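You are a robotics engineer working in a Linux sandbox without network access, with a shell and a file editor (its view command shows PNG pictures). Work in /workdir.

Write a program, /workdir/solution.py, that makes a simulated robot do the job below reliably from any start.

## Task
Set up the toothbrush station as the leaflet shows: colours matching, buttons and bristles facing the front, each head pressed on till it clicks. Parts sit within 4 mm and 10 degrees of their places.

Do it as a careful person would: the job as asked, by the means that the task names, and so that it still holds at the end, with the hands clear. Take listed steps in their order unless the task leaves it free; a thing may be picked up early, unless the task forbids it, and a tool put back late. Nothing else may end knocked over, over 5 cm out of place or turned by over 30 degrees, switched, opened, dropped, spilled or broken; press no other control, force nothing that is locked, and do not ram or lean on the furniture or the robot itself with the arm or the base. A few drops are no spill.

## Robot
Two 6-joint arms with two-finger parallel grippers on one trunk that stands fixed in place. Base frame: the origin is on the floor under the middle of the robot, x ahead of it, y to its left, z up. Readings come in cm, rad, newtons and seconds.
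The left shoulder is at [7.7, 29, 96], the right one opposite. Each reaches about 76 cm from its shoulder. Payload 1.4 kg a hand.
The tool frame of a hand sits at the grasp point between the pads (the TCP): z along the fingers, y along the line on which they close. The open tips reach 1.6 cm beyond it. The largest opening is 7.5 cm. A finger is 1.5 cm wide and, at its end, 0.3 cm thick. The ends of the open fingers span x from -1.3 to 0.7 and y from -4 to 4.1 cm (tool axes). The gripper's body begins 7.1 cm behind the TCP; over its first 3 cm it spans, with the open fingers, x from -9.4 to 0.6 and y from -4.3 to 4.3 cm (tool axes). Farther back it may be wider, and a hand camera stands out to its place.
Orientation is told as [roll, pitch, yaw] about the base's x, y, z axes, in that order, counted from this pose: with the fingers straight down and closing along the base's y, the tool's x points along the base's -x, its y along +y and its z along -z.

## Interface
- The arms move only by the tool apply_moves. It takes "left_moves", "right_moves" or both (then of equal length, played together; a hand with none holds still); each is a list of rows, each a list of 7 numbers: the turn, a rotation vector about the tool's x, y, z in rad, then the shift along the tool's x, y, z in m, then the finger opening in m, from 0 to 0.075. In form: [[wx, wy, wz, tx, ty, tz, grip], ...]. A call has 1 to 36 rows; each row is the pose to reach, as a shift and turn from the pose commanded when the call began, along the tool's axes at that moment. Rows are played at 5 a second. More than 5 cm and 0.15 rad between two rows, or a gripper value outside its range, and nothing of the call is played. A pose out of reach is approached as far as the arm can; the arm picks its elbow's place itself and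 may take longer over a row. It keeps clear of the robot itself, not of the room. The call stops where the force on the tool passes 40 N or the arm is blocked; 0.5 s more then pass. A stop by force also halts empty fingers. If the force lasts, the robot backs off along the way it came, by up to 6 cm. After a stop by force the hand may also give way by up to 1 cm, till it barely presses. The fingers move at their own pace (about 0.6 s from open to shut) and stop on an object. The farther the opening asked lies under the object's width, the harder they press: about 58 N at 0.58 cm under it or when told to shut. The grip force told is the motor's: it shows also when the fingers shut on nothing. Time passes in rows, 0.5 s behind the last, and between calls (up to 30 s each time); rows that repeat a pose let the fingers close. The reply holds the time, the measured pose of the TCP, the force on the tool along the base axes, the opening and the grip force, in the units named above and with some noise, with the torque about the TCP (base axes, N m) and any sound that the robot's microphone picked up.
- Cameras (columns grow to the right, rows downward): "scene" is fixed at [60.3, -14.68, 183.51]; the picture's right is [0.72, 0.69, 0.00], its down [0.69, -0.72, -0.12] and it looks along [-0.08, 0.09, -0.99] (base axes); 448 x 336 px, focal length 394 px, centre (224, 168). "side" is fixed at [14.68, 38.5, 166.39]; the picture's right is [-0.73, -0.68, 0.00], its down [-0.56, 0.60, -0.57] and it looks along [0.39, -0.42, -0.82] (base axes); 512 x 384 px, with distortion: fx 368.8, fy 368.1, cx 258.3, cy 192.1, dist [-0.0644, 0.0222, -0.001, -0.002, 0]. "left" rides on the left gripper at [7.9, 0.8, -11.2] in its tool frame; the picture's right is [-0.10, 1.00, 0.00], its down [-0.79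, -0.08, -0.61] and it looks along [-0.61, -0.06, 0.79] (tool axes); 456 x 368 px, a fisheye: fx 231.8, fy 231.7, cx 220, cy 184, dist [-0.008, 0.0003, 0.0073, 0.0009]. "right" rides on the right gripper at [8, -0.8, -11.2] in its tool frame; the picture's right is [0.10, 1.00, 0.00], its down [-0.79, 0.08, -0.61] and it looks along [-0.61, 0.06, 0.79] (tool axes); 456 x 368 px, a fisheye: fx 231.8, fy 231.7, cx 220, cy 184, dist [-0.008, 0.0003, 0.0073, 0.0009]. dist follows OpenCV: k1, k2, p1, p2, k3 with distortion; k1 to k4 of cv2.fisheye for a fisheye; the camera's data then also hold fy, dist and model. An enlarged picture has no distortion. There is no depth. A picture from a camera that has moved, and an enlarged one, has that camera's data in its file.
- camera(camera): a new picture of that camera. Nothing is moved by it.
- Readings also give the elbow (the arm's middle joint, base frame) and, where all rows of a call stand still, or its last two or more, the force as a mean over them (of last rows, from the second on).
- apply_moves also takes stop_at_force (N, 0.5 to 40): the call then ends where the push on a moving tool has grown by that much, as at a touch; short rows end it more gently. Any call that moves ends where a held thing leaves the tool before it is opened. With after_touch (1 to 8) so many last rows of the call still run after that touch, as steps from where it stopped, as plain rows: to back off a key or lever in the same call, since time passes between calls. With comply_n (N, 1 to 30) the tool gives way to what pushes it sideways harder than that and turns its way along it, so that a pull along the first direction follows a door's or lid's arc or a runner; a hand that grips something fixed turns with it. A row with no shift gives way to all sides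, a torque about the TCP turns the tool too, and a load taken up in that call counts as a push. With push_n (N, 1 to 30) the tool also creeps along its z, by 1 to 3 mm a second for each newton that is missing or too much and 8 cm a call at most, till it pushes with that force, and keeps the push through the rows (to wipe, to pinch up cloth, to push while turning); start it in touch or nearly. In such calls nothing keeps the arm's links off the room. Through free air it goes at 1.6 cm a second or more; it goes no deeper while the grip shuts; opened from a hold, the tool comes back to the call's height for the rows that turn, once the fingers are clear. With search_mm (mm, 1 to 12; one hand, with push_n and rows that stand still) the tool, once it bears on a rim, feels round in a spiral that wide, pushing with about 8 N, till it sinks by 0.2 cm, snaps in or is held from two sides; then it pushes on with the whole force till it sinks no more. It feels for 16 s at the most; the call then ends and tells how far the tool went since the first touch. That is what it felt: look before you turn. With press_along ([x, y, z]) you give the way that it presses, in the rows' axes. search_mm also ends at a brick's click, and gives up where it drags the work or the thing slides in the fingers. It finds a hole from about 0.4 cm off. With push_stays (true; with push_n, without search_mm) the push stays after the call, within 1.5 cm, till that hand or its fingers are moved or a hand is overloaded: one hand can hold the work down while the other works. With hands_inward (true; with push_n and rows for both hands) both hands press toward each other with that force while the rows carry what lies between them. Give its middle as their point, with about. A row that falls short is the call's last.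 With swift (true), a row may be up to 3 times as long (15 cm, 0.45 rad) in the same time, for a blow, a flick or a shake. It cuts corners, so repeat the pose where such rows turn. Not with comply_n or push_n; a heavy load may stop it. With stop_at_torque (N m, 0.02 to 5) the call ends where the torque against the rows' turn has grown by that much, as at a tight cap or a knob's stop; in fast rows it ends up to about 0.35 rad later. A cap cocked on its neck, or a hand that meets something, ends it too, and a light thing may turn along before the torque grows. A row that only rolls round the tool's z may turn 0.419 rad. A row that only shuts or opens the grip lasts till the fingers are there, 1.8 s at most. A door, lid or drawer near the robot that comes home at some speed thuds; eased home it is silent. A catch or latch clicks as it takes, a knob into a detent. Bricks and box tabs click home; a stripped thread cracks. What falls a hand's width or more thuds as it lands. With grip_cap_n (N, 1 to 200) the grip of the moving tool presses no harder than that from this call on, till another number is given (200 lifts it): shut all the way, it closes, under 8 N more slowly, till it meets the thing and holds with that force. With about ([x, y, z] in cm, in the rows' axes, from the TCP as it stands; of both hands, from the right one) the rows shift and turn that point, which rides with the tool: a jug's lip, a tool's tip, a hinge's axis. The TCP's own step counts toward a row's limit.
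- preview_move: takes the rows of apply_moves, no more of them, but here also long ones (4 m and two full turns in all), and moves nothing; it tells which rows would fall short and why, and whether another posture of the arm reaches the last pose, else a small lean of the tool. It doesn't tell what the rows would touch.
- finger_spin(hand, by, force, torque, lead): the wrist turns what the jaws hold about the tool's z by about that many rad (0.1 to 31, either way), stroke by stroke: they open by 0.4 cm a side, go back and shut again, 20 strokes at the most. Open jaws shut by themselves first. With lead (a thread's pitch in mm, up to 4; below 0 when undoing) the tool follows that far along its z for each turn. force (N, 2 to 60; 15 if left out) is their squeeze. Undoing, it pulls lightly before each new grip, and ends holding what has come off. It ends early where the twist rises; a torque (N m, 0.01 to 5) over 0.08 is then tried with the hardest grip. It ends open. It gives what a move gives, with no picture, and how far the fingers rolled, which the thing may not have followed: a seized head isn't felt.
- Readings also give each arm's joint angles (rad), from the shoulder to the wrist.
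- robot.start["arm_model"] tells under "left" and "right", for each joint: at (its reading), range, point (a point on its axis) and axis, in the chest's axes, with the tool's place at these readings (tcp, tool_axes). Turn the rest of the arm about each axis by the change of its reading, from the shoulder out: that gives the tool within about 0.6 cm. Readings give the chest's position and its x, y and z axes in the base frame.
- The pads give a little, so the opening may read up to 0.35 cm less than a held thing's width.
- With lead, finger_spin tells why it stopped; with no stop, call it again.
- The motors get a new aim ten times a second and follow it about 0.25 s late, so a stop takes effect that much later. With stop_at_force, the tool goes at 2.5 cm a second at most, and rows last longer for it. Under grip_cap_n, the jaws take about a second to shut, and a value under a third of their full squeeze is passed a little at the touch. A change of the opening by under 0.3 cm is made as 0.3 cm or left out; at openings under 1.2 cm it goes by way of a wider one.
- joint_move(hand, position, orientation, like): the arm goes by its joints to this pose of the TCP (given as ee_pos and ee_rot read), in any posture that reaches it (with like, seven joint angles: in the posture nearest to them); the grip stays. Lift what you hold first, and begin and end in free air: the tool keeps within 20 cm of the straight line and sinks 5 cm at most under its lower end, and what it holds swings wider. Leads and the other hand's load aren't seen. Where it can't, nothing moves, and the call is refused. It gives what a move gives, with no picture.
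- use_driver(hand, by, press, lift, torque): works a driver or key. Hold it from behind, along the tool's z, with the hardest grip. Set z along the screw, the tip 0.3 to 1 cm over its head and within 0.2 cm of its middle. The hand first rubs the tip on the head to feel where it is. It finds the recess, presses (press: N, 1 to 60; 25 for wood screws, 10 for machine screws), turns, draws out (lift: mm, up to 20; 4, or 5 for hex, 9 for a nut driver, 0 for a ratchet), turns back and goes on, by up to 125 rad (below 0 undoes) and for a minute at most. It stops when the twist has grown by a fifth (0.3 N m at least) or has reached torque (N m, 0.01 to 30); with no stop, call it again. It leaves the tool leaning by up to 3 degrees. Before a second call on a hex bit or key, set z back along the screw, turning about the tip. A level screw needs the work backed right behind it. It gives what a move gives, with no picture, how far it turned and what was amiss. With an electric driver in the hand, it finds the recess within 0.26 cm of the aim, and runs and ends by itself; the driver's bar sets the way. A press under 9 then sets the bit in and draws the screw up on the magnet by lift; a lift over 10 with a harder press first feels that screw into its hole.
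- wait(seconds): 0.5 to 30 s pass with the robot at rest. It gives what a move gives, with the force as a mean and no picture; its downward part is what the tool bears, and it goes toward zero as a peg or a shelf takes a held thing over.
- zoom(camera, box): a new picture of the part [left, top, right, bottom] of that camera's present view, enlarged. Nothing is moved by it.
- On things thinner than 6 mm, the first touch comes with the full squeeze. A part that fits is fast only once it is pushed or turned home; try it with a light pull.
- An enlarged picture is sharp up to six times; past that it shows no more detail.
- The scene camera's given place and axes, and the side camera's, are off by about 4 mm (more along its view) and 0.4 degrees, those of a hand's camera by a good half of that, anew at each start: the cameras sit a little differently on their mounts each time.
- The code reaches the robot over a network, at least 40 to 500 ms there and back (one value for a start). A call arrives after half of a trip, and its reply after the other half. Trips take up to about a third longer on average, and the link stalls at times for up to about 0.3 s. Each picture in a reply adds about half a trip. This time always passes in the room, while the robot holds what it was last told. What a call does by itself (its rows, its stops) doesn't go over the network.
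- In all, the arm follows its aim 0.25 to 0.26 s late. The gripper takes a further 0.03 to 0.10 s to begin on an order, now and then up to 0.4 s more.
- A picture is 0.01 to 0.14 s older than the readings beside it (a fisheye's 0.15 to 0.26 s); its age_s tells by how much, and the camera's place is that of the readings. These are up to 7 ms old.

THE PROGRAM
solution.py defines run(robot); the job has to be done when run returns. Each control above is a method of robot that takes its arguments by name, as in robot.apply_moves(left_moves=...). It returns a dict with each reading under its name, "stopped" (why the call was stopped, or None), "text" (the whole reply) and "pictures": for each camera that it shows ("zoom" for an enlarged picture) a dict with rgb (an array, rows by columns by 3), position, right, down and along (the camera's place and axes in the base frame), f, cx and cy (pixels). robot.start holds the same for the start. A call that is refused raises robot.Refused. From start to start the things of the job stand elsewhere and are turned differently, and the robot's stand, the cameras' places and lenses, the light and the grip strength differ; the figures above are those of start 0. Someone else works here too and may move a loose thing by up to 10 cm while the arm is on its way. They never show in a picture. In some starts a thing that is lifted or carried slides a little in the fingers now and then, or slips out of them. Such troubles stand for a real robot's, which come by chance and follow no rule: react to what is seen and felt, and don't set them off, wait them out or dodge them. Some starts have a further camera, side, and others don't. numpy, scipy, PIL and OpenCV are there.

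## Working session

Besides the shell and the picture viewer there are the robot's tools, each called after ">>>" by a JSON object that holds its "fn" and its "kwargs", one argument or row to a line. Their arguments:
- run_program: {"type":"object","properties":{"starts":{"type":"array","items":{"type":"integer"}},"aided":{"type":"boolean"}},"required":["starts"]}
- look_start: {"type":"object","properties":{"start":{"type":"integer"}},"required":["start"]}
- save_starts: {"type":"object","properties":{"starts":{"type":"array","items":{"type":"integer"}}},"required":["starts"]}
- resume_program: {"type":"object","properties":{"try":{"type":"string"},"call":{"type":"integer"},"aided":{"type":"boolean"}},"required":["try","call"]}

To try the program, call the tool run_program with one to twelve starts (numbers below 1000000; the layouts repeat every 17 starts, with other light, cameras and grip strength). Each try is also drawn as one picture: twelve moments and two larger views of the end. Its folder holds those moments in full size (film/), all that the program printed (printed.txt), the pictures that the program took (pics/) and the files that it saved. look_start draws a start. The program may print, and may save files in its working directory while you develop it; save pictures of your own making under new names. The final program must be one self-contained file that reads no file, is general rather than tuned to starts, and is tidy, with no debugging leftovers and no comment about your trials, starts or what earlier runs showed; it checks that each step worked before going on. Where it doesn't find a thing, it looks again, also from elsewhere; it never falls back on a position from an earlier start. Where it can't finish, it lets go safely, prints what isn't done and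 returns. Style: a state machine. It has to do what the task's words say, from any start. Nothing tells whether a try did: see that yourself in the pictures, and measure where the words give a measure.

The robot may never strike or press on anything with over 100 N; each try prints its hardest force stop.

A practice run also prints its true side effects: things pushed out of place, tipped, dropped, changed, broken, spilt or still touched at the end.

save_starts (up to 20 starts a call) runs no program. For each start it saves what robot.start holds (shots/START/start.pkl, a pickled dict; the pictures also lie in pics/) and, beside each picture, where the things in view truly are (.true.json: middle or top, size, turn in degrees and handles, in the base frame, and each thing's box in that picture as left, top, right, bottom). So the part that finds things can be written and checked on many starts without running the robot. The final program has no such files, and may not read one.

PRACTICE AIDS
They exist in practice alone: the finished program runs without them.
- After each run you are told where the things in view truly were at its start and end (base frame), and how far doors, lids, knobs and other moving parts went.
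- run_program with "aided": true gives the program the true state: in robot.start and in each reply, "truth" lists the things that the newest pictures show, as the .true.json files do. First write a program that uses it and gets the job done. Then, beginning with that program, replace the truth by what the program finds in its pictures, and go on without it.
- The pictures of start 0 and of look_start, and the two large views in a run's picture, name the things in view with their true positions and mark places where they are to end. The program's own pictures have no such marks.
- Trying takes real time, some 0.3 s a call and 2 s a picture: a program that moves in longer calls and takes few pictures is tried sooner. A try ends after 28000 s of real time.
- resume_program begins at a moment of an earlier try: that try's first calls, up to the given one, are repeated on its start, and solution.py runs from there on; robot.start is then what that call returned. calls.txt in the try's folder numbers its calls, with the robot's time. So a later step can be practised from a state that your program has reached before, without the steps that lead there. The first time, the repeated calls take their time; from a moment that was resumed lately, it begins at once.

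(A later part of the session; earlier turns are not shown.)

```bash
cd /workdir; cat src/p8_scout.py; cat src/p9_skills.py
```

```text
# ------------------------------------------------------------------ scouting

# Views that take in the table: the point looked at (from the station, y toward the arm's own
# side) and the way the camera looks.
ROUND = [((0, 8), (0.6, -0.3, -0.7)), ((0, 24), (0.3, 0.1, -0.9)), ((0, 16), (0.4, -0.7, -0.6)),
         ((-12, 22), (0.2, -0.3, -0.9)), ((6, 24), (0.8, 0.2, -0.6))]
OUTSKIRTS = [((10, 6), (0.3, -0.6, -0.8)), ((-12, 46), (0.1, 0.5, -0.9)), ((10, 46), (0.5, 0.4, -0.8))]
HEADROOM = 12.0
VOXEL = 0.6


class Scout(Rig):
    """Finds the station, the board, the leaflet and the parts."""

    def __init__(self, robot):
        super().__init__(robot)
        self.album, self.spots, self.mirages = [], None, {}
        self.rng = np.random.default_rng(0)
        lowest = min(arm.hand().p[2] for arm in self.arms.values())
        self.world.put(Body("table", "table", []), None, Pose((lowest - 15) * EZ), spread(0, 0))

    def field(self, arm):
        """Points that span the useful part of a hand camera's view."""
        return self.world.eye(arm).out(np.transpose(combinations((-16, 16), (-15, 3), (15,))))

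    def sight_fingers(self, arm):
        """Learns how a camera sits on its hand from where it shows the fingers."""
        fingers = Body("fingers", "fingers", fingers_shape(arm.opening))
        picture = self.look(arm, arm.hand().out(np.transpose(combinations((-3, 1), (-5, 5), (-1, 2.5)))))
        self.world.put(fingers, arm.side, Pose(), spread(0.03, 0.1))
        match = self.world.measure(picture, arm, "fingers")
        self.world.forget("fingers")
        return match.clear

    # ---- the station

    def station_guesses(self, picture):
        """Poses and socket colours of the station: wherever three coloured rims lie in a row."""
        blobs = [[cv2.minAreaRect(outline)[:2] + (colour,) for outline in cv2.findContours(
            np.uint8(picture.match(colour) > 0.5), cv2.RETR_EXTERNAL, cv2.CHAIN_APPROX_NONE)[0]
            if len(outline) >= 20] for colour in COLOURS]
        eye = picture.eye.p
        for triple in itertools.product(*blobs):
            pixels, sizes, colours = zip(*triple)
            at = picture.on_level(pixels, eye[2] - 1)
            order = np.argsort(-at[:, 1])
            at = eye + (at[order] - eye) * norm(SOCKETS[0] - SOCKETS[2]) / max(norm(at[order[0]] - at[order[2]]), 1e-6)
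            widths = np.max(sizes, 1)[order] * picture.eye.into(at)[:, 2] / picture.f
            if norm(at[1] - at.mean(0)) < 0.5 and (abs(widths - 3.8) < 1.3).all():
                R = yawed(heading(at[0] - at[2]) - 90)
                yield Pose(at.mean(0) - R @ SOCKETS[1], R), [colours[k] for k in order]

    def sight_station(self, arm, picture):
        """Measures the station where it is expected, or else wherever the picture shows it."""
        world = self.world
        known = "station" in world.bodies
        if known and world.doubt("station", arm.side, world.middle("station")) < 0.8:
            if self.measure(arm, picture, ["station"])[0].ok:
                return True
        guesses = [(Body("station", "station", station_shape(colours), colours), pose)
                   for pose, colours in self.station_guesses(picture)][:6]
        former = world.bodies.pop("station") if known and not world.parts() else None
        matches = [world.match(picture, body, pose, spread(0.6, 4)) for body, pose in guesses]
        if former:
            world.bodies["station"] = former
        good = [k for k, match in enumerate(matches) if match.clear]
        if not good:
            return False
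        best = max(good, key=lambda k: matches[k].merit)
        if not known:
            self.set_up(*guesses[best])
        elif norm(matches[best].middle.p - world.middle("station")) > 1 + 4 * world.doubt(
                "station", arm.side, world.middle("station")):
            world.loosen("station", spread([8, 8, 0], [0, 0, 20]))
        world.absorb(picture, arm, "station", matches[best])
        self.measure(arm, picture, ["board"])
        return True

    def set_up(self, station, pose):
        """Begins the world with the station, and the board and the table under it."""
        world, rise = self.world, (STATION_HEIGHT + BOARD_HEIGHT) * EZ
        world.put(world.bodies["table"], None, Pose(pose.p * EZ - rise), spread([0, 0, 4], 0.03))
        world.put(station, "table", Pose(square_to(pose.p, EZ) + rise, pose.R),
                  spread([5, 5, 0.02], [0.05, 0.05, 8]))
        world.put(Body("board", "board", board_shape()), "station", Pose(-STATION_HEIGHT * EZ),
                  spread([1.5, 1.5, 0.01], [0.02, 0.02, 3]))
        world.hand_over("board", "table")
        station.sure = world.bodies["board"].sure = True
        self.planner.widen(pose.out([(0, side * (BOARD_HALF[1] + 4), 0) for side in (-1, 1)]))

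    def find_station(self):
        """Has each arm look over the table, from one high place after another, till it sees the station."""
        for arm in self.arms.values():
            self.park(self.planner.other(arm))
            for pitch, yaw, y in ((25, -10, 14), (40, -25, 22), (45, 0, 10), (30, 20, 16)):
                self.travel(arm, arm.solve(Pose([36, arm.sign * y, 104], aim(pitch, arm.sign * yaw))))
                if self.sight_fingers(arm) & self.sight_station(arm, self.look(arm, self.field(arm))):
                    break
        return "station" in self.world.bodies

    # ---- pictures of the table

    def photograph(self, arm, target, way, distance=32):
        """Adds a wide and a narrow picture of a place, taken looking this way, to the album."""
        other, way = self.planner.other(arm), unit(way)
        self.park(other)
        if self.view(arm, star(target, 1), distance, lambda ways: 3 * norm(ways - way), list(self.world.bodies),
                     self.level() + HEADROOM):
            for points in (self.field(arm), star(target, 15)):
                picture = self.look(arm, points)
                self.sight_station(arm, picture)
                uncovered = self.uncovered(picture, self.arms.values(), list(self.world.bodies))
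                self.album.append(Photo(picture, arm, uncovered))

    def go_round(self, views, jitter=0.0):
        """Fills the album with these views of the table, on either side."""
        self.album = []
        for arm in reversed(self.arms.values()):
            for (x, y), way in views:
                target = self.world.pose("station").out([x, arm.sign * y, -STATION_HEIGHT])
                self.photograph(arm, target + self.rng.normal(size=3) * (25, 25, 0) * jitter,
                                np.multiply(way, (1, arm.sign, 1)) + self.rng.normal(size=3) * jitter)

    def go_about(self, place, jitter):
        """Fills the album with views of one place."""
        self.album = []
        place = np.r_[place[:2], self.level()]
        for arm in sorted(self.arms.values(), key=lambda arm: arm.sign * place[1]):
            for way in ((0.3, -0.6, -0.8), (0.6, 0.3, -0.8)):
                self.photograph(arm, place, np.multiply(way, (1, arm.sign, 1)) + self.rng.normal(size=3) * jitter)

    def uncovered(self, picture, arms, but, height=0.0):
        """A mask of the pixels in which neither these arms nor known things hide what is this high over the table."""
        u, v = np.meshgrid(*[(np.arange(76) + 0.5) * size / 76 - 0.5 for size in picture.size])
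        way = picture.rays(np.c_[u.ravel(), v.ravel()])
        ends = picture.eye.p + along((picture.eye.p[2] - self.level() - height) / np.maximum(-way[:, 2], 0.2), way)
        covered = self.world.hidden(ends, picture.eye.p, but, arms).reshape(u.shape)
        return cv2.resize(np.float32(~ndimage.binary_dilation(covered)), tuple(picture.size))

    def likeness(self, colour, wary=False):
        """A function that tells how well points have this colour wherever the album shows them, or else
        that they lack it. A wary one ignores the pale fixtures, and takes nothing unseen to lack it."""
        layers = []
        for photo in self.album:
            photo.eye = photo.arm.frames(photo.q)[0] @ photo.arm.eye_in_hand()
            shown = photo.uncovered * self.uncovered(photo, [], ["board"] + ["station", "leaflet"] * (not wary))
            if wary:
                shown *= self.uncovered(photo, [], [], BOARD_HEIGHT + 0.1)
            shown[[0, -1]] = shown[:, [0, -1]] = 0
            weight = shown * np.float32(np.sqrt(photo.f / 300))
            layers.append((photo, np.dstack([weight * photo.maps[colour] / 255, weight])))

        def judge(points, lack=False):
            flat = points.reshape(-1, 3)
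            rows = np.float32(np.pad(flat, ((0, -len(flat) % 500), (0, 0)))).reshape(-1, 500, 3)
            total = sum(photo.sample(layer, photo.quick_pixels(rows)) for photo, layer in layers)
            share = (total[..., 0] + 0.5 * (wary and lack)) / (total[..., 1] + 0.5)
            return (1 - share if lack else share).ravel()[:len(flat)].reshape(points.shape[:-1])
        return judge

    # ---- the room

    def map_table(self):
        """Finds the leaflet, the spots where a part can be put down, and how wide the table is."""
        world, wood, board = self.world, self.likeness("wood"), self.world.pose("board")
        x, y, yaw = combinations(np.arange(11, 36, 0.7), np.arange(-35, 36, 1.0), np.arange(-30, 31, 2.0))
        tried = board @ Pose(np.c_[x, y, 0 * x - BOARD_HEIGHT], yawed(yaw))
        before = [(-0.8, y, 0) for y in range(-20, 21, 8)] + [(1.5, y, 0) for y in (-22.5, 22.5)]
        behind = [(0.8, y, 0) for y in range(-20, 21, 8)] + [(1.5, y, 0) for y in (-20, 20)]
        score = wood(tried.out(before)).mean(1) - wood(tried.out(behind)).mean(1)
        if score.max() > 0.4:
            pose = world.pose("table").inverse() @ tried[score.argmax()] @ Pose(R=LEAFLET_LEAN)
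            world.put(Body("leaflet", "leaflet", leaflet_shape()), "table", pose, spread(0, 0))
        x, y = np.meshgrid(np.arange(-40, 15, 1.5), np.arange(-60, 61, 1.5))
        on_board = (abs(x) < BOARD_HALF[0]) & (abs(y) < BOARD_HALF[1])
        by_board = (abs(x) < BOARD_HALF[0] + 2) & (abs(y) < BOARD_HALF[1] + 2)
        points = board.out(np.dstack([x, y, np.where(on_board, 0, -BOARD_HEIGHT)]))
        firm = ndimage.binary_fill_holes(by_board | (wood(points) > 0.3))
        self.spots = board.into(points[ndimage.binary_erosion(firm, np.ones((11, 11))) | on_board])
        self.planner.widen(points[ndimage.binary_erosion(firm, np.ones((7, 5))) | on_board])

    def free_spots(self):
        return self.world.pose("board").out(self.spots)

    # ---- parts

    def spot(self, body, on_fixtures=False):
        """Puts a part where the album shows it best, as a guess, if it shows it at all. A pale part
        is not sought on the pale fixtures unless that is asked for."""
        world = self.world
        judge = self.likeness("cream", not on_fixtures) if body.colour == "pale" else self.likeness(body.colour)
        right, left = self.planner.sides
        grid = np.stack(np.meshgrid(np.arange(17, 85, VOXEL), np.arange(right - 2, left + 2, VOXEL),
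                                    self.level() + np.arange(0.5, 8, 0.9), indexing="ij"), -1)
        filled, span = judge(grid), int((WIDTH[body.kind] + 4) / VOXEL)
        lumps = np.maximum(filled - ndimage.uniform_filter(filled, (span, span, 1)) - 0.15, 0).ravel() ** 3
        if lumps.sum() == 0:
            return
        seeds = grid.reshape(-1, 3)[self.rng.choice(len(lumps), 5000, p=lumps / lumps.sum())]
        fits = [self.fit_lump(body, judge, seeds, tilt) for tilt in (0, 90, None)]
        rarity = {"ring": (0, 0.22, 0.22), "handle": (0, 0, 0.1)}.get(body.kind, (0, 0, 0.04))
        best = int(np.argmax(np.subtract([score for score, _ in fits], rarity)))
        score, pose = fits[best]
        if score < 0.18:
            return
        pose, bearing = self.right_way_up(body, pose @ Pose(-body.middle)), heading(pose.axis)
        cov = spread(0.3, 0) + spread(0, [(3, 3, 8)[best], 3, 3], yawed(bearing + 90))
        cov += spread(0, [0, 0, 60 * (body.kind in FACED)], pose.R)
        body.sure = False
        world.put(body, "table", world.pose("table").inverse() @ pose, cov)

    def fit_lump(self, body, judge, seeds, tilt):
        """The pose of a part's middle, near one of the seeds and at this tilt (None: at any), in
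        which its colour best fills it and ends with it. Returns the score and that pose."""
        inner, outer = (np.vstack(points) - body.middle for points in
                        zip(*[part.probes(body.colour) for part in body.shape if isinstance(part, Lathe)]))
        outer = outer[shape_distance(body, outer + body.middle) > 0.5]
        angles = self.rng.uniform(0, (360, 180, 360), seeds.shape)
        angles[:, 1] = angles[:, 1] if tilt is None else tilt
        offsets = turned(self.attitude(angles), inner[self.rng.integers(len(inner), size=len(seeds))])
        state = np.c_[seeds - offsets, angles]
        for count, shift in ((150, 0.6), (80, 0.4), (40, 0.25), (20, 0.15), (1, 0)):
            poses = Pose(state[:, :3], self.attitude(state[:, 3:]))
            inside = poses.out(inner)
            score = judge(inside).mean(1) + 0.8 * (judge(poses.out(outer), lack=True).mean(1) - 1)
            score -= 0.2 * ramp(inside[..., 2].min(1) - self.level(), 5.5, 7) + self.on_liner(poses.p)
            score -= (self.planner.room_gaps(inside[:, ::3], 0, ["board"]) < -0.3).mean(1)
            if tilt is None:
                upper = outer[::2, 2] * poses.axis[:, 2:] > 0
                support = np.where(upper, self.planner.room_gaps(poses.out(outer[::2]), 0), FAR).min(1)
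                score -= 0.15 * ramp(support, 0.5, 2)
            for mirage in self.mirages.get(body.name, ()):
                score -= (norm(poses.p - mirage.p) < 2) * np.where(abs(poses.axis @ mirage.axis) > 0.93, 0.3, 0.06)
            best = np.argsort(-score)[:count]
            state = np.repeat(state[best], 12, 0)
            steps = self.rng.normal(size=state.shape) * shift * (1, 1, 1, 12, 12 * (tilt is None), 40)
            steps[::12] = 0
            state += steps
        return score.max(), poses[best[0]]

    def on_liner(self, points):
        """Which points lie on a socket's liner, which has the colour of a handle and a ring."""
        apart = self.world.pose("station").into(points)[..., None, :] - np.array(SOCKETS)
        return ((norm(apart[..., :2]) < 2.2) & (apart[..., 2] < 1.2)).any(-1)

    @staticmethod
    def attitude(angles):
        """Rotations from (bearing, tilt, spin about the own axis), in degrees."""
        return yawed(angles[:, 0]) @ turn(along(np.radians(angles[:, 1]), EY)) @ yawed(angles[:, 2])

    def right_way_up(self, body, pose):
        """Of a part with two like ends, the top is the upper one; or, if it lies, the one away from the board."""
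        away = np.sign(self.world.pose("board").into(pose.out(body.middle))[0]) * self.world.pose("board").R[:, 0]
        alike = body.kind in ("ring", "timer")
        return pose @ body.flip() if alike and pose.axis @ (EZ + 0.5 * away) < 0 else pose

    def examine(self, name, views=3):
        """Looks at a part closely, from several sides if need be. It is sure once it was seen
        clearly, and is known well enough to be taken or judged. Returns whether it was there."""
        world, body = self.world, self.world.bodies[name]
        arms = sorted(self.arms.values(), key=lambda arm: -arm.sign * world.middle(name)[1])
        ways, seen, missed, body.lead = [], 0, 0, 0.0
        for arm in [arms[0]] + ([arms[0], arms[1]] * views)[:views - 1]:
            pose = world.pose(name)
            face = pose.R[:, 0] if body.kind in FACED else unit(EX - EZ)

            def cost_of_way(way):
                return (5 * (way[:, 2] + 0.95 - 0.25 * abs(pose.axis[2])) ** 2 - 0.5 * way @ face
                        + (way @ pose.axis) ** 2 + sum(3 * ramp(angle_between(way, old), 60, 0) for old in ways))
            self.park(self.planner.other(arm))
            if not self.view(arm, pose.out(body.skin[::7]), 22, cost_of_way, [name, body.parent, "station", "board"],
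                             self.level() + HEADROOM):
                continue
            ways.append(world.middle(name) - world.eye(arm).p)
            match, = self.see(arm, [name], 2.5)
            seen, missed = seen + (match.clear if body.loose else match.ok), missed + match.absent
            body.sure = seen > missed
            if self.known(body) if body.sure else missed > seen + (not body.loose):
                break
        body.sure = seen > missed and self.plausible(body)
        return body.sure

    def plausible(self, body):
        """A part lies neither below its seat, nor on a liner, nor within another thing."""
        if not body.loose:
            return self.world.carried(body.name) or body.local.p[2] > SEAT_HEIGHT.get(body.kind, -WELL_DEPTH) - 0.35
        middle = self.world.middle(body.name)[None]
        return not (self.on_liner(middle) | (self.planner.room_gaps(middle, 0, [body.name]) < -0.2))[0]

    def known(self, body):
        doubts = self.world.turn_doubt(body.name)
        return (self.world.doubt(body.name, "station", self.world.middle(body.name)) < 0.25
                and doubts[:2].max() < 3 and (body.kind not in FACED or doubts[2] < 3) and not self.world.vague(body))

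# ------------------------------------------------------------------ handling

GRIP_FORCE = {"handle": 35, "ring": 12, "head": 200, "timer": 20, "beaker": 20}
PRESS_FORCE, PRESS_LEAD = 32, 8.5  # with a much longer lead the robot takes the arm for blocked
STEP = 0.2


class Worker(Scout):
    """Takes parts, fits them and lets them go."""

    def __init__(self, robot):
        super().__init__(robot)
        self.doubted = set()

    def take(self, arm, body, grasp):
        """Shuts the fingers on a part. grasp is the hand's pose in the part's axes."""
        def hand(back=0.0):
            return self.world.pose(body.name).spun_like(lying.R) @ grasp @ Pose(-back * EZ)
        lying = self.world.pose(body.name)
        planned = hand()
        opening = self.planner.opening(arm, body, planned)
        self.park(self.planner.other(arm))
        self.travel(arm, arm.joints_for(hand(BACK_OFF)), opening)
        self.confirm(arm, body)
        change = planned.to(hand())
        if norm(change[:3]) > 1.2 or norm(change[3:]) > 0.25:
            raise Setback("the %s has shifted" % body.name)
        self.glide(arm, hand(BACK_OFF - 1))
        self.glide(arm, hand(), stop_at_force=18)
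        self.see(arm, [body.name], 1.5, seek=False)
        self.settle(arm, hand(), 0.08, 3)
        self.set_grip(arm, 0.0, GRIP_FORCE[body.kind])
        if not self.grips(arm, body):
            body.sure = False
            self.set_grip(arm, opening)
            raise self.obstruction(arm, arm.q, "the fingers did not shut on the %s" % body.name)
        self.attach(arm, body)

    def confirm(self, arm, body):
        """Checks that a part is still there. If it did not show from here before and was there
        all the same, it need not show now."""
        match, = self.see(arm, [body.name], 1.5)
        if body.name in self.doubted:
            self.doubted.discard(body.name)
        elif not match.ok:
            body.sure = False
            self.doubted.add(body.name)
            raise Setback("the %s is not where it was" % body.name)

    @staticmethod
    def grips(arm, body):
        return -0.7 < arm.opening - WIDTH[body.kind] < 0.3

    def attach(self, arm, body):
        """The fingers have shut on a part: it rides with the hand, centred between them."""
        world = self.world
        world.hand_over(body.name, arm.side)
        body.sure = True
        world.loosen(body.name, spread([0.05, 0.3, 0.05], [2, 1.0, 2]) + spread(0, [0, 0, 3], body.local.R))
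        ends = np.array([-1, 1]) * max(body.middle[2], 1.5)

        def model():
            points = body.local.out(body.middle + along(ends, EZ))
            A = np.zeros((2, len(world.cov)))
            A[:, world.slots[body.name]] = [lever(points.mean(0), point)[1] for point in points]
            return points[:, 1], A
        world.update(model, np.eye(2) / 0.03 ** 2, np.zeros(2))
        body.gripped = body.local

    @staticmethod
    def holding(body, pose, height=0.0):
        """The hand's pose that has a held part this high above a pose."""
        return pose.shifted(height * EZ) @ body.local.inverse()

    def offset(self, body, pose):
        return self.world.pose(body.name).p - pose.p

    def watch(self, arm, point, names):
        """Has the other hand's camera look at a point across this hand's line of sight."""
        sight = unit(square_to(point - self.world.eye(arm).p, EZ))
        return self.view(self.planner.other(arm), star(point, 0.7), 17,
                         lambda way: 2 * (way @ sight) ** 2 + 4 * (way[:, 2] + 0.55) ** 2, names)

    def nudge(self, arm, hand, **how):
        self.play(arm, np.tile(arm.joints_for(hand), (2, 1)), **how)

    def aim_down(self, arm, body, seat, mouth):
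        """Brings a held part to just above the mouth over its seat. It comes from above each
        time, since the joints' friction is then the same and can be made up for."""
        for attempt in range(5):
            if attempt:
                self.nudge(arm, self.holding(body, seat, mouth + 5 * STEP), free=False)
            for height in mouth + STEP * np.arange(4, 0, -1):
                self.nudge(arm, self.holding(body, seat, height))
            if norm(self.offset(body, seat)[:2]) < 0.08 + 0.02 * attempt:
                break

    def lower(self, arm, body, seat, mouth, last):
        """Lowers a held part until it bears on something or is at the height last above its seat,
        and steers it till it is past the mouth. Returns the height that it has come to."""
        height = reached = self.offset(body, seat)[2]
        most = arm.force[2] + 12
        while height > last and reached - height < 0.4 and arm.force[2] < most:
            guided = reached < mouth - 0.3
            height = max(height - STEP * (1.5 if guided else 1), last)
            self.nudge(arm, self.holding(body, seat, height), free=False)
            reached = self.offset(body, seat)[2]
            if not guided and reached - height < STEP:
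                arm.bias += 0.4 * (arm.joints_for(self.holding(body, seat, reached)) - arm.q)
        return reached

    def push(self, arm, body, seat, force):
        """Bears straight down on a held part with this force, and keeps it over its seat."""
        there = self.holding(body, seat, self.offset(body, seat)[2])
        arm.bias += 0.5 * (arm.joints_for(there) - arm.q)
        arm.bear(body.local.p, force * EZ)
        self.nudge(arm, there, free=False)

    def push_home(self, arm, body, seat):
        """Pushes a held part down ever harder till it clicks, then eases off."""
        unloaded, force = arm.bias.copy(), 0.0
        for _ in range(24):
            if (self.clicked() or arm.force[2] > PRESS_FORCE or arm.lead() > PRESS_LEAD
                    or self.offset(body, seat)[2] < -1.5):
                break
            force = min(force + (4 if force < 20 else 2.5), arm.force[2] + 8)
            self.push(arm, body, seat, force)
        for left in (0.75, 0.5, 0.25, 0, 0):
            arm.bias = unloaded + min(2 * left + 0.5, 1) * (arm.bias - unloaded)
            self.push(arm, body, seat, left * force)

    def clicked(self):
        return "snap" in self.sounds or "click" in self.sounds

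    def let_go(self, arm, body, parent, pose, cov):
        """Opens the fingers, where the part will come to rest at this pose, and backs away."""
        self.nudge(arm, arm.hand(), free=False)
        self.set_grip(arm, WIDTH[body.kind] + SPARE)
        self.world.put(body, parent, self.world.pose(parent).inverse() @ pose, cov)
        self.glide(arm, arm.hand() @ Pose(-BACK_OFF * EZ))

    def put_down(self, arm, body, stage, grasp):
        """Puts a held part down at a free pose on the table or the board, chosen for this grasp."""
        hand = stage @ grasp
        self.park(self.planner.other(arm))
        self.travel(arm, arm.joints_for(self.holding(body, stage.spun_like(hand.R @ body.local.R), LIFT)))
        self.see(arm, [body.name], 4.0)
        stage = stage.spun_like(hand.R @ body.local.R)
        self.glide(arm, self.holding(body, stage, 0.9), 0.6, stop_at_force=15)
        self.lower(arm, body, stage, 0.0, -0.5)
        rest = stage.shifted(square_to(self.offset(body, stage), EZ))
        rolls = spread(0, [0, 0, 20 * (stage.axis[2] < 0.5)], stage.R)
        self.let_go(arm, body, "table", rest, spread([0.4, 0.4, 0.05], [1, 1, 3]) + rolls)
        body.sure = False
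```

```bash
cd /workdir; cat src/p7_rig.py; cat dev.py; cat x5.py; cat replay.py; cat pl1.py
```

```text
# ----------------------------------------------------------------------- rig

# How far a thing may be from where it is thought to be: in the fingers, where it is only guessed,
# where it was seen to rest, and on its seat.
SLIP = spread([0.5, 0.03, 0.5], [2, 8, 2])
GUESS = spread(0.5, 7)
SLIDE = spread([0.5, 0.5, 0.05], [0.7, 0.7, 7])
RATTLE = spread([0.1, 0.1, 0.3], [0.5, 0.5, 8])


class Setback(Exception):
    """A step has not gone as planned."""


class Rig:
    """The robot's two arms and cameras, with the world as it is known."""

    def __init__(self, robot):
        self.robot = robot
        self.arms = {side: Arm(robot.start, side) for side in ("left", "right")}
        self.world = World(self.arms)
        self.planner = Planner(self.world)
        self.sounds, self.steady = "", True

    def level(self):
        return self.world.pose("table").p[2]

    # ---- moving

    def send(self, arm, rows, **how):
        rows = np.c_[turn_of(rows.R), rows.p / 100, np.full(len(rows.p), arm.grip / 100)]
        try:
            reply = self.robot.apply_moves(**{arm.side + "_moves": rows.round(6).tolist()}, **how)
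        except self.robot.Refused as refusal:
            raise Setback("a move of the %s arm was refused: %s" % (arm.side, refusal)) from None
        self.note(reply)
        self.steady = False
        if reply["stopped"] or any("out of reach" in key for key in reply):
            for each in self.arms.values() if reply["stopped"] else [arm]:
                each.anchor()
            raise self.obstruction(arm, arm.q, reply["stopped"] or "a move was out of the %s arm's reach" % arm.side)

    def obstruction(self, arm, q, reason):
        """A setback at a posture, which is shunned from now on unless a held part may be to blame."""
        if not self.planner.load(arm):
            self.planner.obstructed[arm.side].append(q)
        return Setback(reason)

    def note(self, reply):
        for arm in self.arms.values():
            self.world.arm_moved(arm, arm.read(reply))
        self.sounds += str(reply.get("heard", ""))

    def play(self, arm, postures, free=True, **how):
        """Moves through joint postures, one a row, leading each joint by what friction and strain
        hold it back. What a free move falls short by is made up for in the next ones."""
        aims, before = [], arm.q
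        for step in np.diff(np.vstack([arm.q, postures]), axis=0):
            arm.trend = np.clip(arm.trend + step / STIR, -1, 1)
            aims.append(arm.trend * FRICTION_LAG - arm.strain * SERVO_GIVE + arm.bias)
        aims = postures + np.array(aims)
        aims[:, ELBOW] = np.maximum(aims[:, ELBOW], STRETCHED / 2)
        rows = arm.chain(arm.told)[0].inverse() @ arm.chain(aims)[0]
        self.send(arm, Pose.join([line(Pose(), rows[0], 2.8), rows[1:]]), **how)
        arm.told, short = aims[-1], postures[-1] - arm.q
        miss = arm.chain(arm.q)[0].to(arm.chain(postures[-1])[0])
        if free and (norm(miss[:3]) > 2.5 or norm(miss[3:]) > 0.09):
            if norm(arm.force) > 5:
                arm.bias = np.zeros(6)
                self.play(arm, np.tile(arm.q, (2, 1)), free=False)
            arm.anchor()
            raise self.obstruction(arm, arm.q, "the %s arm did not get where it was sent" % arm.side)
        if free:
            arm.bias = np.clip(arm.bias + short * (0.4 + 0.5 * ramp(norm(arm.q - before), 0.05, 0.5)), -0.1, 0.1)

    def stay(self, arm, rows=2, **how):
        self.send(arm, Pose(np.zeros((rows, 3))), **how)

    def set_grip(self, arm, opening, force=200):
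        arm.grip = opening
        self.stay(arm, grip_cap_n=force)

    def follow(self, arm, corners, pace=3.5, **how):
        """Goes by straight lines in joint space through postures, at up to pace cm a row."""
        path = between(np.vstack([arm.q, corners]), 0.02)
        tools = arm.chain(path)[0]
        steps = tools[:-1].to(tools[1:])
        size = np.maximum(norm(steps[:, :3]) / pace, norm(steps[:, 3:]) / min(0.11, 0.04 * pace))
        way = np.r_[0, np.cumsum(size + 1e-9)]
        count = int(way[-1]) + 2
        marks = np.r_[(np.arange(1, count) - 0.5) / (count - 1), 1, 1] * way[-1]
        postures = np.array([np.interp(marks, way, joint) for joint in path.T]).T
        for rows in np.array_split(postures, len(postures) // 32 + 1):
            self.play(arm, rows, **how)

    def glide(self, arm, hand, pace=1.0, **how):
        """Moves the hand on a straight line to a pose."""
        self.follow(arm, arm.joints_for(line(arm.hand(), hand, 1.0)), pace, **how)

    def settle(self, arm, hand, within, tries):
        """Closes the gap that friction leaves between the hand and a pose."""
        for _ in range(tries):
            miss = arm.hand().to(hand)
            if norm(miss[:3]) < within and norm(miss[3:]) < within / 8:
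                break
            self.play(arm, np.tile(arm.joints_for(hand), (2, 1)))

    def withdraw(self, arm):
        """Takes the hand out of a tight place: upward with a part, else rather backward."""
        hand, load = arm.hand(), self.planner.load(arm)
        ways = [EZ] if load else [-hand.axis, unit(EZ - hand.axis), EZ]
        paths = [arm.joints_for(line(hand, hand.shifted(BACK_OFF * way), 1.0)) for way in ways]
        paths = [path[np.minimum.accumulate(arm.leeway(path)) > 0] for path in paths]
        paths = [path for path in paths if len(path) > 1]
        rooms = [min(self.planner.room(arm, path, arm.opening, passing=True).min(), 0.3) + 0.02 * len(path)
                 for path in paths]
        if paths and hand.p[2] < self.level() + 26:
            self.follow(arm, paths[int(np.argmax(rooms))], 0.7)

    def travel(self, arm, q, grip=None):
        """Goes to a posture by a clear path, with the other arm out of the way if need be. A part
        that is about to touch something is lifted first."""
        if self.planner.load(arm) and self.planner.room(arm, arm.q[None], arm.opening, passing=True) < 0.2:
            self.withdraw(arm)
        opening = max(arm.opening, grip or 0)
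        route = self.planner.route(arm, q, opening)
        other = self.planner.other(arm)
        if route is None and not self.parked(other):
            way = self.planner.route(other, self.planner.parking(other), other.opening)
            if way is not None:
                self.drive(other, way)
                route = self.planner.route(arm, q, opening)
        if route is None:
            self.planner.obstructed[arm.side].append(q)
            raise Setback("there is no clear path for the %s arm" % arm.side)
        arm.grip = arm.grip if grip is None else grip
        self.drive(arm, route)

    def drive(self, arm, route):
        """Follows a route. Where the empty hand meets something unknown, it backs off."""
        load, path = self.planner.load(arm), between(np.vstack([arm.q, route]), 0.02)
        try:
            self.follow(arm, route, 2.5 if load else 3.5)
        except Setback:
            if not load:
                self.follow(arm, path[max(norm(path - arm.q).argmin() - 8, 0)], 1.5)
            raise
        if load:
            self.world.loosen(load.name, spread([0.06, 0.01, 0.06], [0.2, 0.8, 0.2]))

    def parked(self, arm):
        return norm(arm.q - self.planner.parking(arm)) < 0.1

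    def park(self, arm):
        if not self.parked(arm):
            self.travel(arm, self.planner.parking(arm))

    # ---- looking

    def view(self, arm, points, distance, cost_of_way, but=(), lowest=0.0):
        """Brings a camera to where it sees these points. False if there is no such place."""
        for q in itertools.islice(self.planner.vantages(arm, points, distance, cost_of_way, but, lowest), 4):
            route = self.planner.route(arm, q, arm.opening)
            if route is not None:
                self.drive(arm, route)
                return True
        return False

    def look(self, arm, points):
        """An enlarged picture of these points from a hand's camera, once the arms have come to rest."""
        if not self.steady:
            self.note(self.robot.wait(seconds=0.7))
            self.steady = True
        data = self.robot.zoom(camera=arm.side, box=arm.window(points))["pictures"]["zoom"]
        picture = Picture(data, arm.gains)
        q = arm.solve(picture.eye @ arm.mount.inverse())
        self.world.arm_moved(arm, q - arm.q)
        arm.q, picture.eye = q, self.world.eye(arm)
        return picture

    def see(self, arm, names, margin=1.0, points=None, seek=True):
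        """Pictures some things, or these points of them, and measures them. Returns their matches."""
        world = self.world
        if points is None:
            points = np.vstack([world.pose(name).out(world.bodies[name].skin) for name in names])
        margin += min(2.5 * world.doubt(names[0], arm.side, points.mean(0)), 3)
        return self.measure(arm, self.look(arm, star(points[:, None], margin).reshape(-1, 3)), names, seek)

    def freedom(self, body):
        if not body.loose:
            return SLIP if body.parent in self.arms else RATTLE
        return SLIDE + spread(0, [0, 0, 7], body.local.R) if body.sure else GUESS

    def measure(self, arm, picture, names, seek=True):
        """Refines all that a picture shows, and may seek the named things farther off. A part
        that is missing from it is no longer sure."""
        world, matches = self.world, {}
        bodies = [world.bodies["station"], world.bodies["board"]]
        for body in bodies + sorted(world.parts(), key=lambda part: part.name not in names):
            jump = self.freedom(body) if seek and body.name in names else None
            matches[body.name] = world.measure(picture, arm, body.name, jump)
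            if matches[body.name].absent and body.kind in LENGTH and not world.carried(body.name):
                body.sure = False
        return [matches[name] for name in names]

import pickle,time,traceback
np.set_printoptions(precision=2,suppress=True,linewidth=250)
LOG=open('log.txt','w'); STATE={'call':0,'pic':0,'truth':None,'t0':time.time(),'data':None,'M':{}}
def say(*a): print(*a,file=LOG,flush=True)
def short(n):
    w=n.split(); return w[0]+'-'+w[3][0] if len(w)>3 else w[0][0]+'H' if len(w)==2 else n
class Tap:
    def __init__(s,r): s.r=r; s.start=r.start; s.Refused=r.Refused
    def __getattr__(s,k):
        def f(**kw):
            r=getattr(s.r,k)(**kw); STATE['call']+=1; STATE['reply']=r
            if 'truth' in r and r.get('pictures'): STATE['truth']=r['truth']
            if k=='zoom': STATE['data']=r['pictures']['zoom']
            if k in('apply_moves','wait'):
                h='left' if 'left_moves' in kw else 'right'; rows=kw.get(h+'_moves',[[0]*7])
                extra={a:b for a,b in r.items() if not a.startswith(('left_','right_','chest','stopped in')) and 'allow a turn' not in a and a not in('t','text','pictures','stopped','truth')}
                say('  #%d t%.0f %s n%d d%.2f g%.2f'%(STATE['call'],r['t'],h[0],len(rows),100*norm(np.array(rows[-1][3:6])),100*rows[-1][6]),{a:b for a,b in kw.items() if 'moves' not in a} or '',np.array(r[h+'_ee_pos']),'F',np.array(r[h+'_force']),'op',r[h+'_opening'],r[h+'_grasp_force'],('STOP '+r['stopped'][:75]) if r['stopped'] else '',extra or '',('TEXT '+r['text'][-200:].replace('\n',' | ')) if 'click' in r['text'] or 'thud' in r['text'] else '')
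            return r
        return f
def snapshot(W):
    return dict(arms={h:(a.q.copy(),a.errors.copy(),a.opening) for h,a in W.arms.items()},cov=W.cov.astype(np.float32),slots=dict(W.slots),bodies=[(b.name,b.kind,b.colour,b.parent,b.local.p.copy(),b.local.R.copy(),b.sure) for b in W.bodies.values()])
_mi=Match.__init__
def _m_init(s,middle=None,information=None,pull=None,edges=(),good=(),blended=(),whole=1,surprise=0.0,marking=0.0):
    _mi(s,middle,information,pull,edges,good,blended,whole,surprise,marking); s.marking=marking; k=np.logical_or(good,np.logical_not(blended))
    s.edges,s.good,s.surprise=(edges[k],good[k],surprise) if len(edges) else ((),(),0)
Match.__init__=_m_init
TN={'handle':'toothbrush handle','ring':'name ring','head':'brush head','timer':'sand timer','beaker':'rinsing beaker'}
def versus(W,n):
    T=STATE['truth']; b=W.bodies.get(n)
    if not T or b is None or b.kind not in TN: return ''
    T=T['things'] if isinstance(T,dict) else T
    for t in T:
        if t['name']=='toothbrush station': STATE['st']=np.array(t['centre'])+(0,0,1.5)
    c=[t for t in T if t['name']==TN[b.kind]]
    if 'st' not in STATE or not c: return ''
    m=W.pose('station').into(W.middle(n))+STATE['st']; t=min(c,key=lambda t:norm(np.array(t['centre'])-m)); P=W.pose('station').inverse()@W.pose(n)
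    return 'T%s yaw %.0f/%.0f tilt %.0f/%.0f'%(np.round(10*(m-t['centre'])).astype(int),heading(P.R[:,0]),wrapped(t['yaw']+90),angle_between(P.axis,EZ),t['tilt'])
_wm=World.measure
def _measure(self,picture,arm,name,*a,**k):
    e=self.eye(arm); m=_wm(self,picture,arm,name,*a,**k); name=='fingers' and say('fingers',arm.side,'%.2f/%.1f/%d'%(m.quality,m.surprise,len(m.edges)),(arm.eye_in_hand()@arm.mount.inverse()).p); e2=picture.eye; picture.eye=e
    if len(m.edges): m.px=picture.project(m.edges.place)
    picture.eye=e2; STATE['M'][name]=m; return m
World.measure=_measure
_look=Rig.look
def _l(self,arm,points):
    p=_look(self,arm,points); STATE['pic']+=1; p.number=STATE['pic']
    d={k:v for k,v in STATE['data'].items() if k!='rgb'}
    pickle.dump((arm.side,STATE['call'],d,snapshot(self.world),STATE['truth']),open('s%03d.pkl'%p.number,'wb')); cv2.imwrite('s%03d.png'%p.number,STATE['data']['rgb'][:,:,::-1])
    return p
Rig.look=_l
_rm=Rig.measure
def _m(self,arm,p,names,*a,**k):
    W=self.world; before=arm.hand(); mid={n:W.middle(n)-W.pose('station').p for n in names if n in W.bodies and 'station' in W.bodies}
    STATE['M']=M={}; out=_rm(self,arm,p,names,*a,**k); d=before.to(arm.hand())
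    say('v%03d #%d'%(p.number,STATE['call']),arm.side[0],'f%d'%p.f,'hand %.2f %.2f'%(norm(d[:3]),np.degrees(norm(d[3:]))),' '.join('%s%s:%.2f/%.0f/%d'%('*'*(n in names),short(n),m.quality,m.surprise,len(m.edges)) for n,m in M.items() if len(m.edges) or n in names),' '.join('%s d%s %s'%(short(n),np.round(10*(W.middle(n)-W.pose('station').p-c),1),versus(W,n)) for n,c in mid.items() if n in W.bodies and n not in('station','board')))
    im=cv2.resize(np.uint8(np.clip(p.rgb[:,:,::-1]*255,0,255)),None,fx=1.5,fy=1.5,interpolation=cv2.INTER_CUBIC)
    for m in M.values():
        for u,g in zip(getattr(m,'px',()),m.good):
            cv2.circle(im,tuple(np.round(((u+.5)*1.5-.5)*16).astype(int)),16,((0,255,0) if m.ok else (255,255,0)) if g else (0,0,255),-1,cv2.LINE_AA,4)
    cv2.imwrite('v%03d.jpg'%p.number,im); return out
Rig.measure=_m
_send=Rig.send; FORCES=[]
def _s(self,arm,rows,**how):
    cmd=arm.solve(arm.chain(arm.told)[0]@rows[-1]); _send(self,arm,rows,**how); r=STATE['reply']; h=arm.side
    FORCES.append((STATE['call'],h,cmd,arm.q.copy(),r[h+'_force'],r.get(h+'_mean force'),r[h+'_torque'],r['stopped'])); return r
Rig.send=_s
def _wrap(name):
    f=getattr(Task,name)
    def g(self):
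        say('== %s'%name.upper(),'#%d'%STATE['call'],short(self.job.name) if self.job and name not in('choose','plan','finish') else '','cpu%.0f real%.0f'%(time.process_time(),time.time()-STATE['t0'])) if name!='choose' else 0
        try: r=f(self)
        except Setback as e: say('!!!! SETBACK',e); raise
        W=self.world; j=self.job
        if name=='plan' and r is State.FETCH:
            G=self.grasp; say('   plan',short(j.name),self.arm.side,'h%.1f p%.0f y%.0f'%(G.p[2],np.degrees(np.arctan2(norm(G.axis[:2]),-G.axis[2])),heading(G.R[:,1])-90),self.stopover and (self.stopover.p,self.stopover.axis))
        if name in('survey','search'):
            for b in W.parts():
                if name=='survey' or b is j.part: say('   ',short(b.name),b.sure,W.middle(b.name),W.pose(b.name).axis,W.pose(b.name).R[:,0])
        if name=='survey':
            for n in('table','station','board','leaflet'):
                if n in W.bodies: say('   ',n,W.pose(n).p,heading(W.pose(n).R[:,1])-90)
        if name in('align','insert','press','release') and j.name in W.bodies: say('   misfit',np.array(self.misfit(j)),10*self.offset(j.part,self.goal(j)),'doubt %.2f'%(10*W.doubt(j.name,j.base,W.pose(j.name).p)),self.sounds,j.part.sure)
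        if name=='fetch': say('   held',(j.part.local.inverse()).p,'planned',self.grasp.p,np.degrees(self.grasp.to(j.part.local.inverse())[3:]))
        if name=='review':
            say('   ',short(j.name),self.done(j),j.name in W.bodies and (np.array(self.misfit(j)),self.yaws(j)))
        return r
    setattr(Task,name,g)
for _st in State:
    if _st is not State.END: _wrap(_st.name.lower())
_nudge=Worker.nudge
def _n(self,arm,hand,**how):
    r=_nudge(self,arm,hand,**how); b=self.planner.load(arm)
    if b: say('      off',10*(self.world.pose(b.name).p-(hand@b.local).p),'rot',np.degrees(hand.to(arm.hand())[3:]))
    return r
Worker.nudge=_n
_run=run
def run(robot):
    pickle.dump(dict(robot.start),open('start.pkl','wb'))
    try: _run(Tap(robot))
    except Exception: say(traceback.format_exc()); raise
    finally: pickle.dump(FORCES,open('forces.pkl','wb')); say('real',time.time()-STATE['t0'],'cpu',time.process_time())
MOST_SETBACKS=14
from lib import *
SHAPES=dict(PART_SHAPES,station=station_shape,board=lambda c:board_shape(),table=lambda c:[],leaflet=lambda c:leaflet_shape())
STARTS={}
def folder(run):
    a=str(run).split(':'); return glob.glob('/workdir/runs/%03d_start%s'%(int(a[0]),a[1] if len(a)>1 else '*'))[0]
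def load(run,n):
    d=folder(run)
    if d not in STARTS: STARTS[d]=pickle.load(open(d+'/start.pkl','rb'))
    side,call,data,snap,truth=pickle.load(open(d+'/s%03d.pkl'%n,'rb'))
    data['rgb']=cv2.imread(d+'/s%03d.png'%n)[:,:,::-1].copy()
    arms={h:Arm(STARTS[d],h) for h in('left','right')}; W=World(arms)
    for h,(q,e,o) in snap['arms'].items(): arms[h].q,arms[h].errors,arms[h].opening=q,e,o; arms[h].grip=o
    c=snap['cov'].astype(float); W.cov=(c+c.T)/2; W.slots=snap['slots']
    for name,kind,colour,parent,p,R,sure in snap['bodies']:
        b=Body(name,kind,SHAPES[kind](colour),colour); b.parent,b.local=parent,Pose(p,R); b.sure=sure; W.bodies[name]=b
    return W,arms[side],data,truth
class Fake:
    class Refused(Exception): pass
    def __init__(s,start): s.start=start
def task_of(run,n):
    W,arm,data,_=load(run,n); d=folder(run)
    T=Task(Fake(STARTS[d])); T.world=W; T.arms=W.arms; T.planner=Planner(W)
    p=Picture(data,arm.gains); p.eye=W.eye(arm); return T,arm,p
from seq import *
def state(run,n):
    T,arm,p=task_of(run,n); W=T.world; T.planner.widen(W.pose('station').out([(0,-50,0),(0,50,0)]))
    T.steps=leaflet_steps(W.bodies['station'].colour); T.jobs=sum(T.steps,[])
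    for j in T.jobs:
        if j.name in W.bodies: j.part=W.bodies[j.name]
    x,y=np.meshgrid(np.arange(-14.5,15,1.5),np.arange(-49,51,1.5)); on=(abs(x)<10)&(abs(y)<39)
    T.spots=np.dstack([x,y,np.where(on,0,-1.2)]).reshape(-1,3)
    return T
if __name__=='__main__':
    n=max(int(x) for x in re.findall(r'^v(\d+)',open('runs/022_start2/log.txt').read().split('== PLAN #476')[0],re.M))
    T=state('22:2',n); W=T.world; P=T.planner
    j=T.steps[2][0]; arm,g,st=P.transfer(j.part,T.goal(j),j.turn_cost,T.free_spots(),j.clear+HOVER)
    other=P.other(arm); other.q=P.parking(other)
    q=arm.joints_for(W.pose(j.name)@g@Pose(-BACK_OFF*EZ)); print(arm.side,arm.q,q,P.room(arm,np.array([arm.q,q]),3.6,passing=True),P.room(arm,np.array([arm.q,q]),3.6))
    h,J=arm.frames(q[None]); L,r=arm.link_balls(J); print(L[0,6:10],ROBOT_BODY[1].distance(L[0])-r)
    print(P.route(arm,q,3.6))
    th,tr=other.balls(); b=arm.gripper_balls(3.6); c=np.vstack([L[0],h.out(b[:,:3])[0]]); print((norm(c[:,None]-th)-np.r_[r,b[:,3]][:,None]-tr).min(), other.hand().p)
```

```bash
cd /workdir; ls runs/033_start123; cat runs/033_start123/printed.txt | tail -20; sed -n 235,300p runs/033_start123/calls.txt | cut -c1-200; wc -l runs/033_start123/calls.txt
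```

```text
calls.txt
film
film.png
pics
printed.txt
solution.py
Setback: stopped in row 1 (left hand): the held thing left the tool; the commanded pose is now the measured one
Setback: stopped in row 5 (left hand): the held thing left the tool; the commanded pose is now the measured one
Not done: yellow handle, ring for the teal handle, ring for the pink handle, ring for the yellow handle, head for the teal handle, head for the pink handle, head for the yellow handle, timer, beaker
235 393.2 s apply_moves
236 394.2 s apply_moves
237 396.6 s apply_moves
238 398.8 s apply_moves
239 400.1 s wait
240 400.1 s zoom
241 400.5 s zoom
242 408.4 s apply_moves
243 411.5 s apply_moves
244 412.8 s wait
245 412.9 s zoom
246 414.5 s apply_moves
247 416.8 s apply_moves
248 418.1 s wait
249 418.2 s zoom
250 419.4 s apply_moves
251 420.5 s apply_moves
252 422.3 s apply_moves
253 424.3 s apply_moves
254 425.6 s wait
255 425.7 s zoom
256 432.6 s apply_moves
257 434.0 s apply_moves
258 436.4 s apply_moves
259 437.6 s apply_moves
260 439.0 s apply_moves
261 441.5 s apply_moves
262 446.3 s apply_moves
263 447.6 s wait
264 447.6 s zoom
265 448.0 s zoom
266 450.7 s apply_moves
267 452.0 s wait
268 452.1 s zoom
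269 452.4 s zoom
270 458.1 s apply_moves
271 462.2 s apply_moves
272 463.5 s wait
273 463.6 s zoom
274 463.9 s zoom
275 468.0 s apply_moves
276 469.3 s wait
277 469.4 s zoom
278 469.7 s zoom
279 474.7 s apply_moves
280 476.0 s wait
281 476.1 s zoom
282 484.0 s apply_moves
283 485.3 s wait
284 485.4 s zoom
285 490.3 s apply_moves
286 495.3 s apply_moves
287 496.6 s wait
288 496.7 s zoom
289 497.2 s zoom
290 499.9 s apply_moves
291 501.2 s wait
292 501.3 s zoom
293 501.6 s zoom
294 507.2 s apply_moves
295 510.9 s apply_moves
296 512.2 s wait
297 512.3 s zoom
298 512.7 s zoom
299 515.1 s apply_moves
300 516.4 s wait
423 runs/033_start123/calls.txt
```

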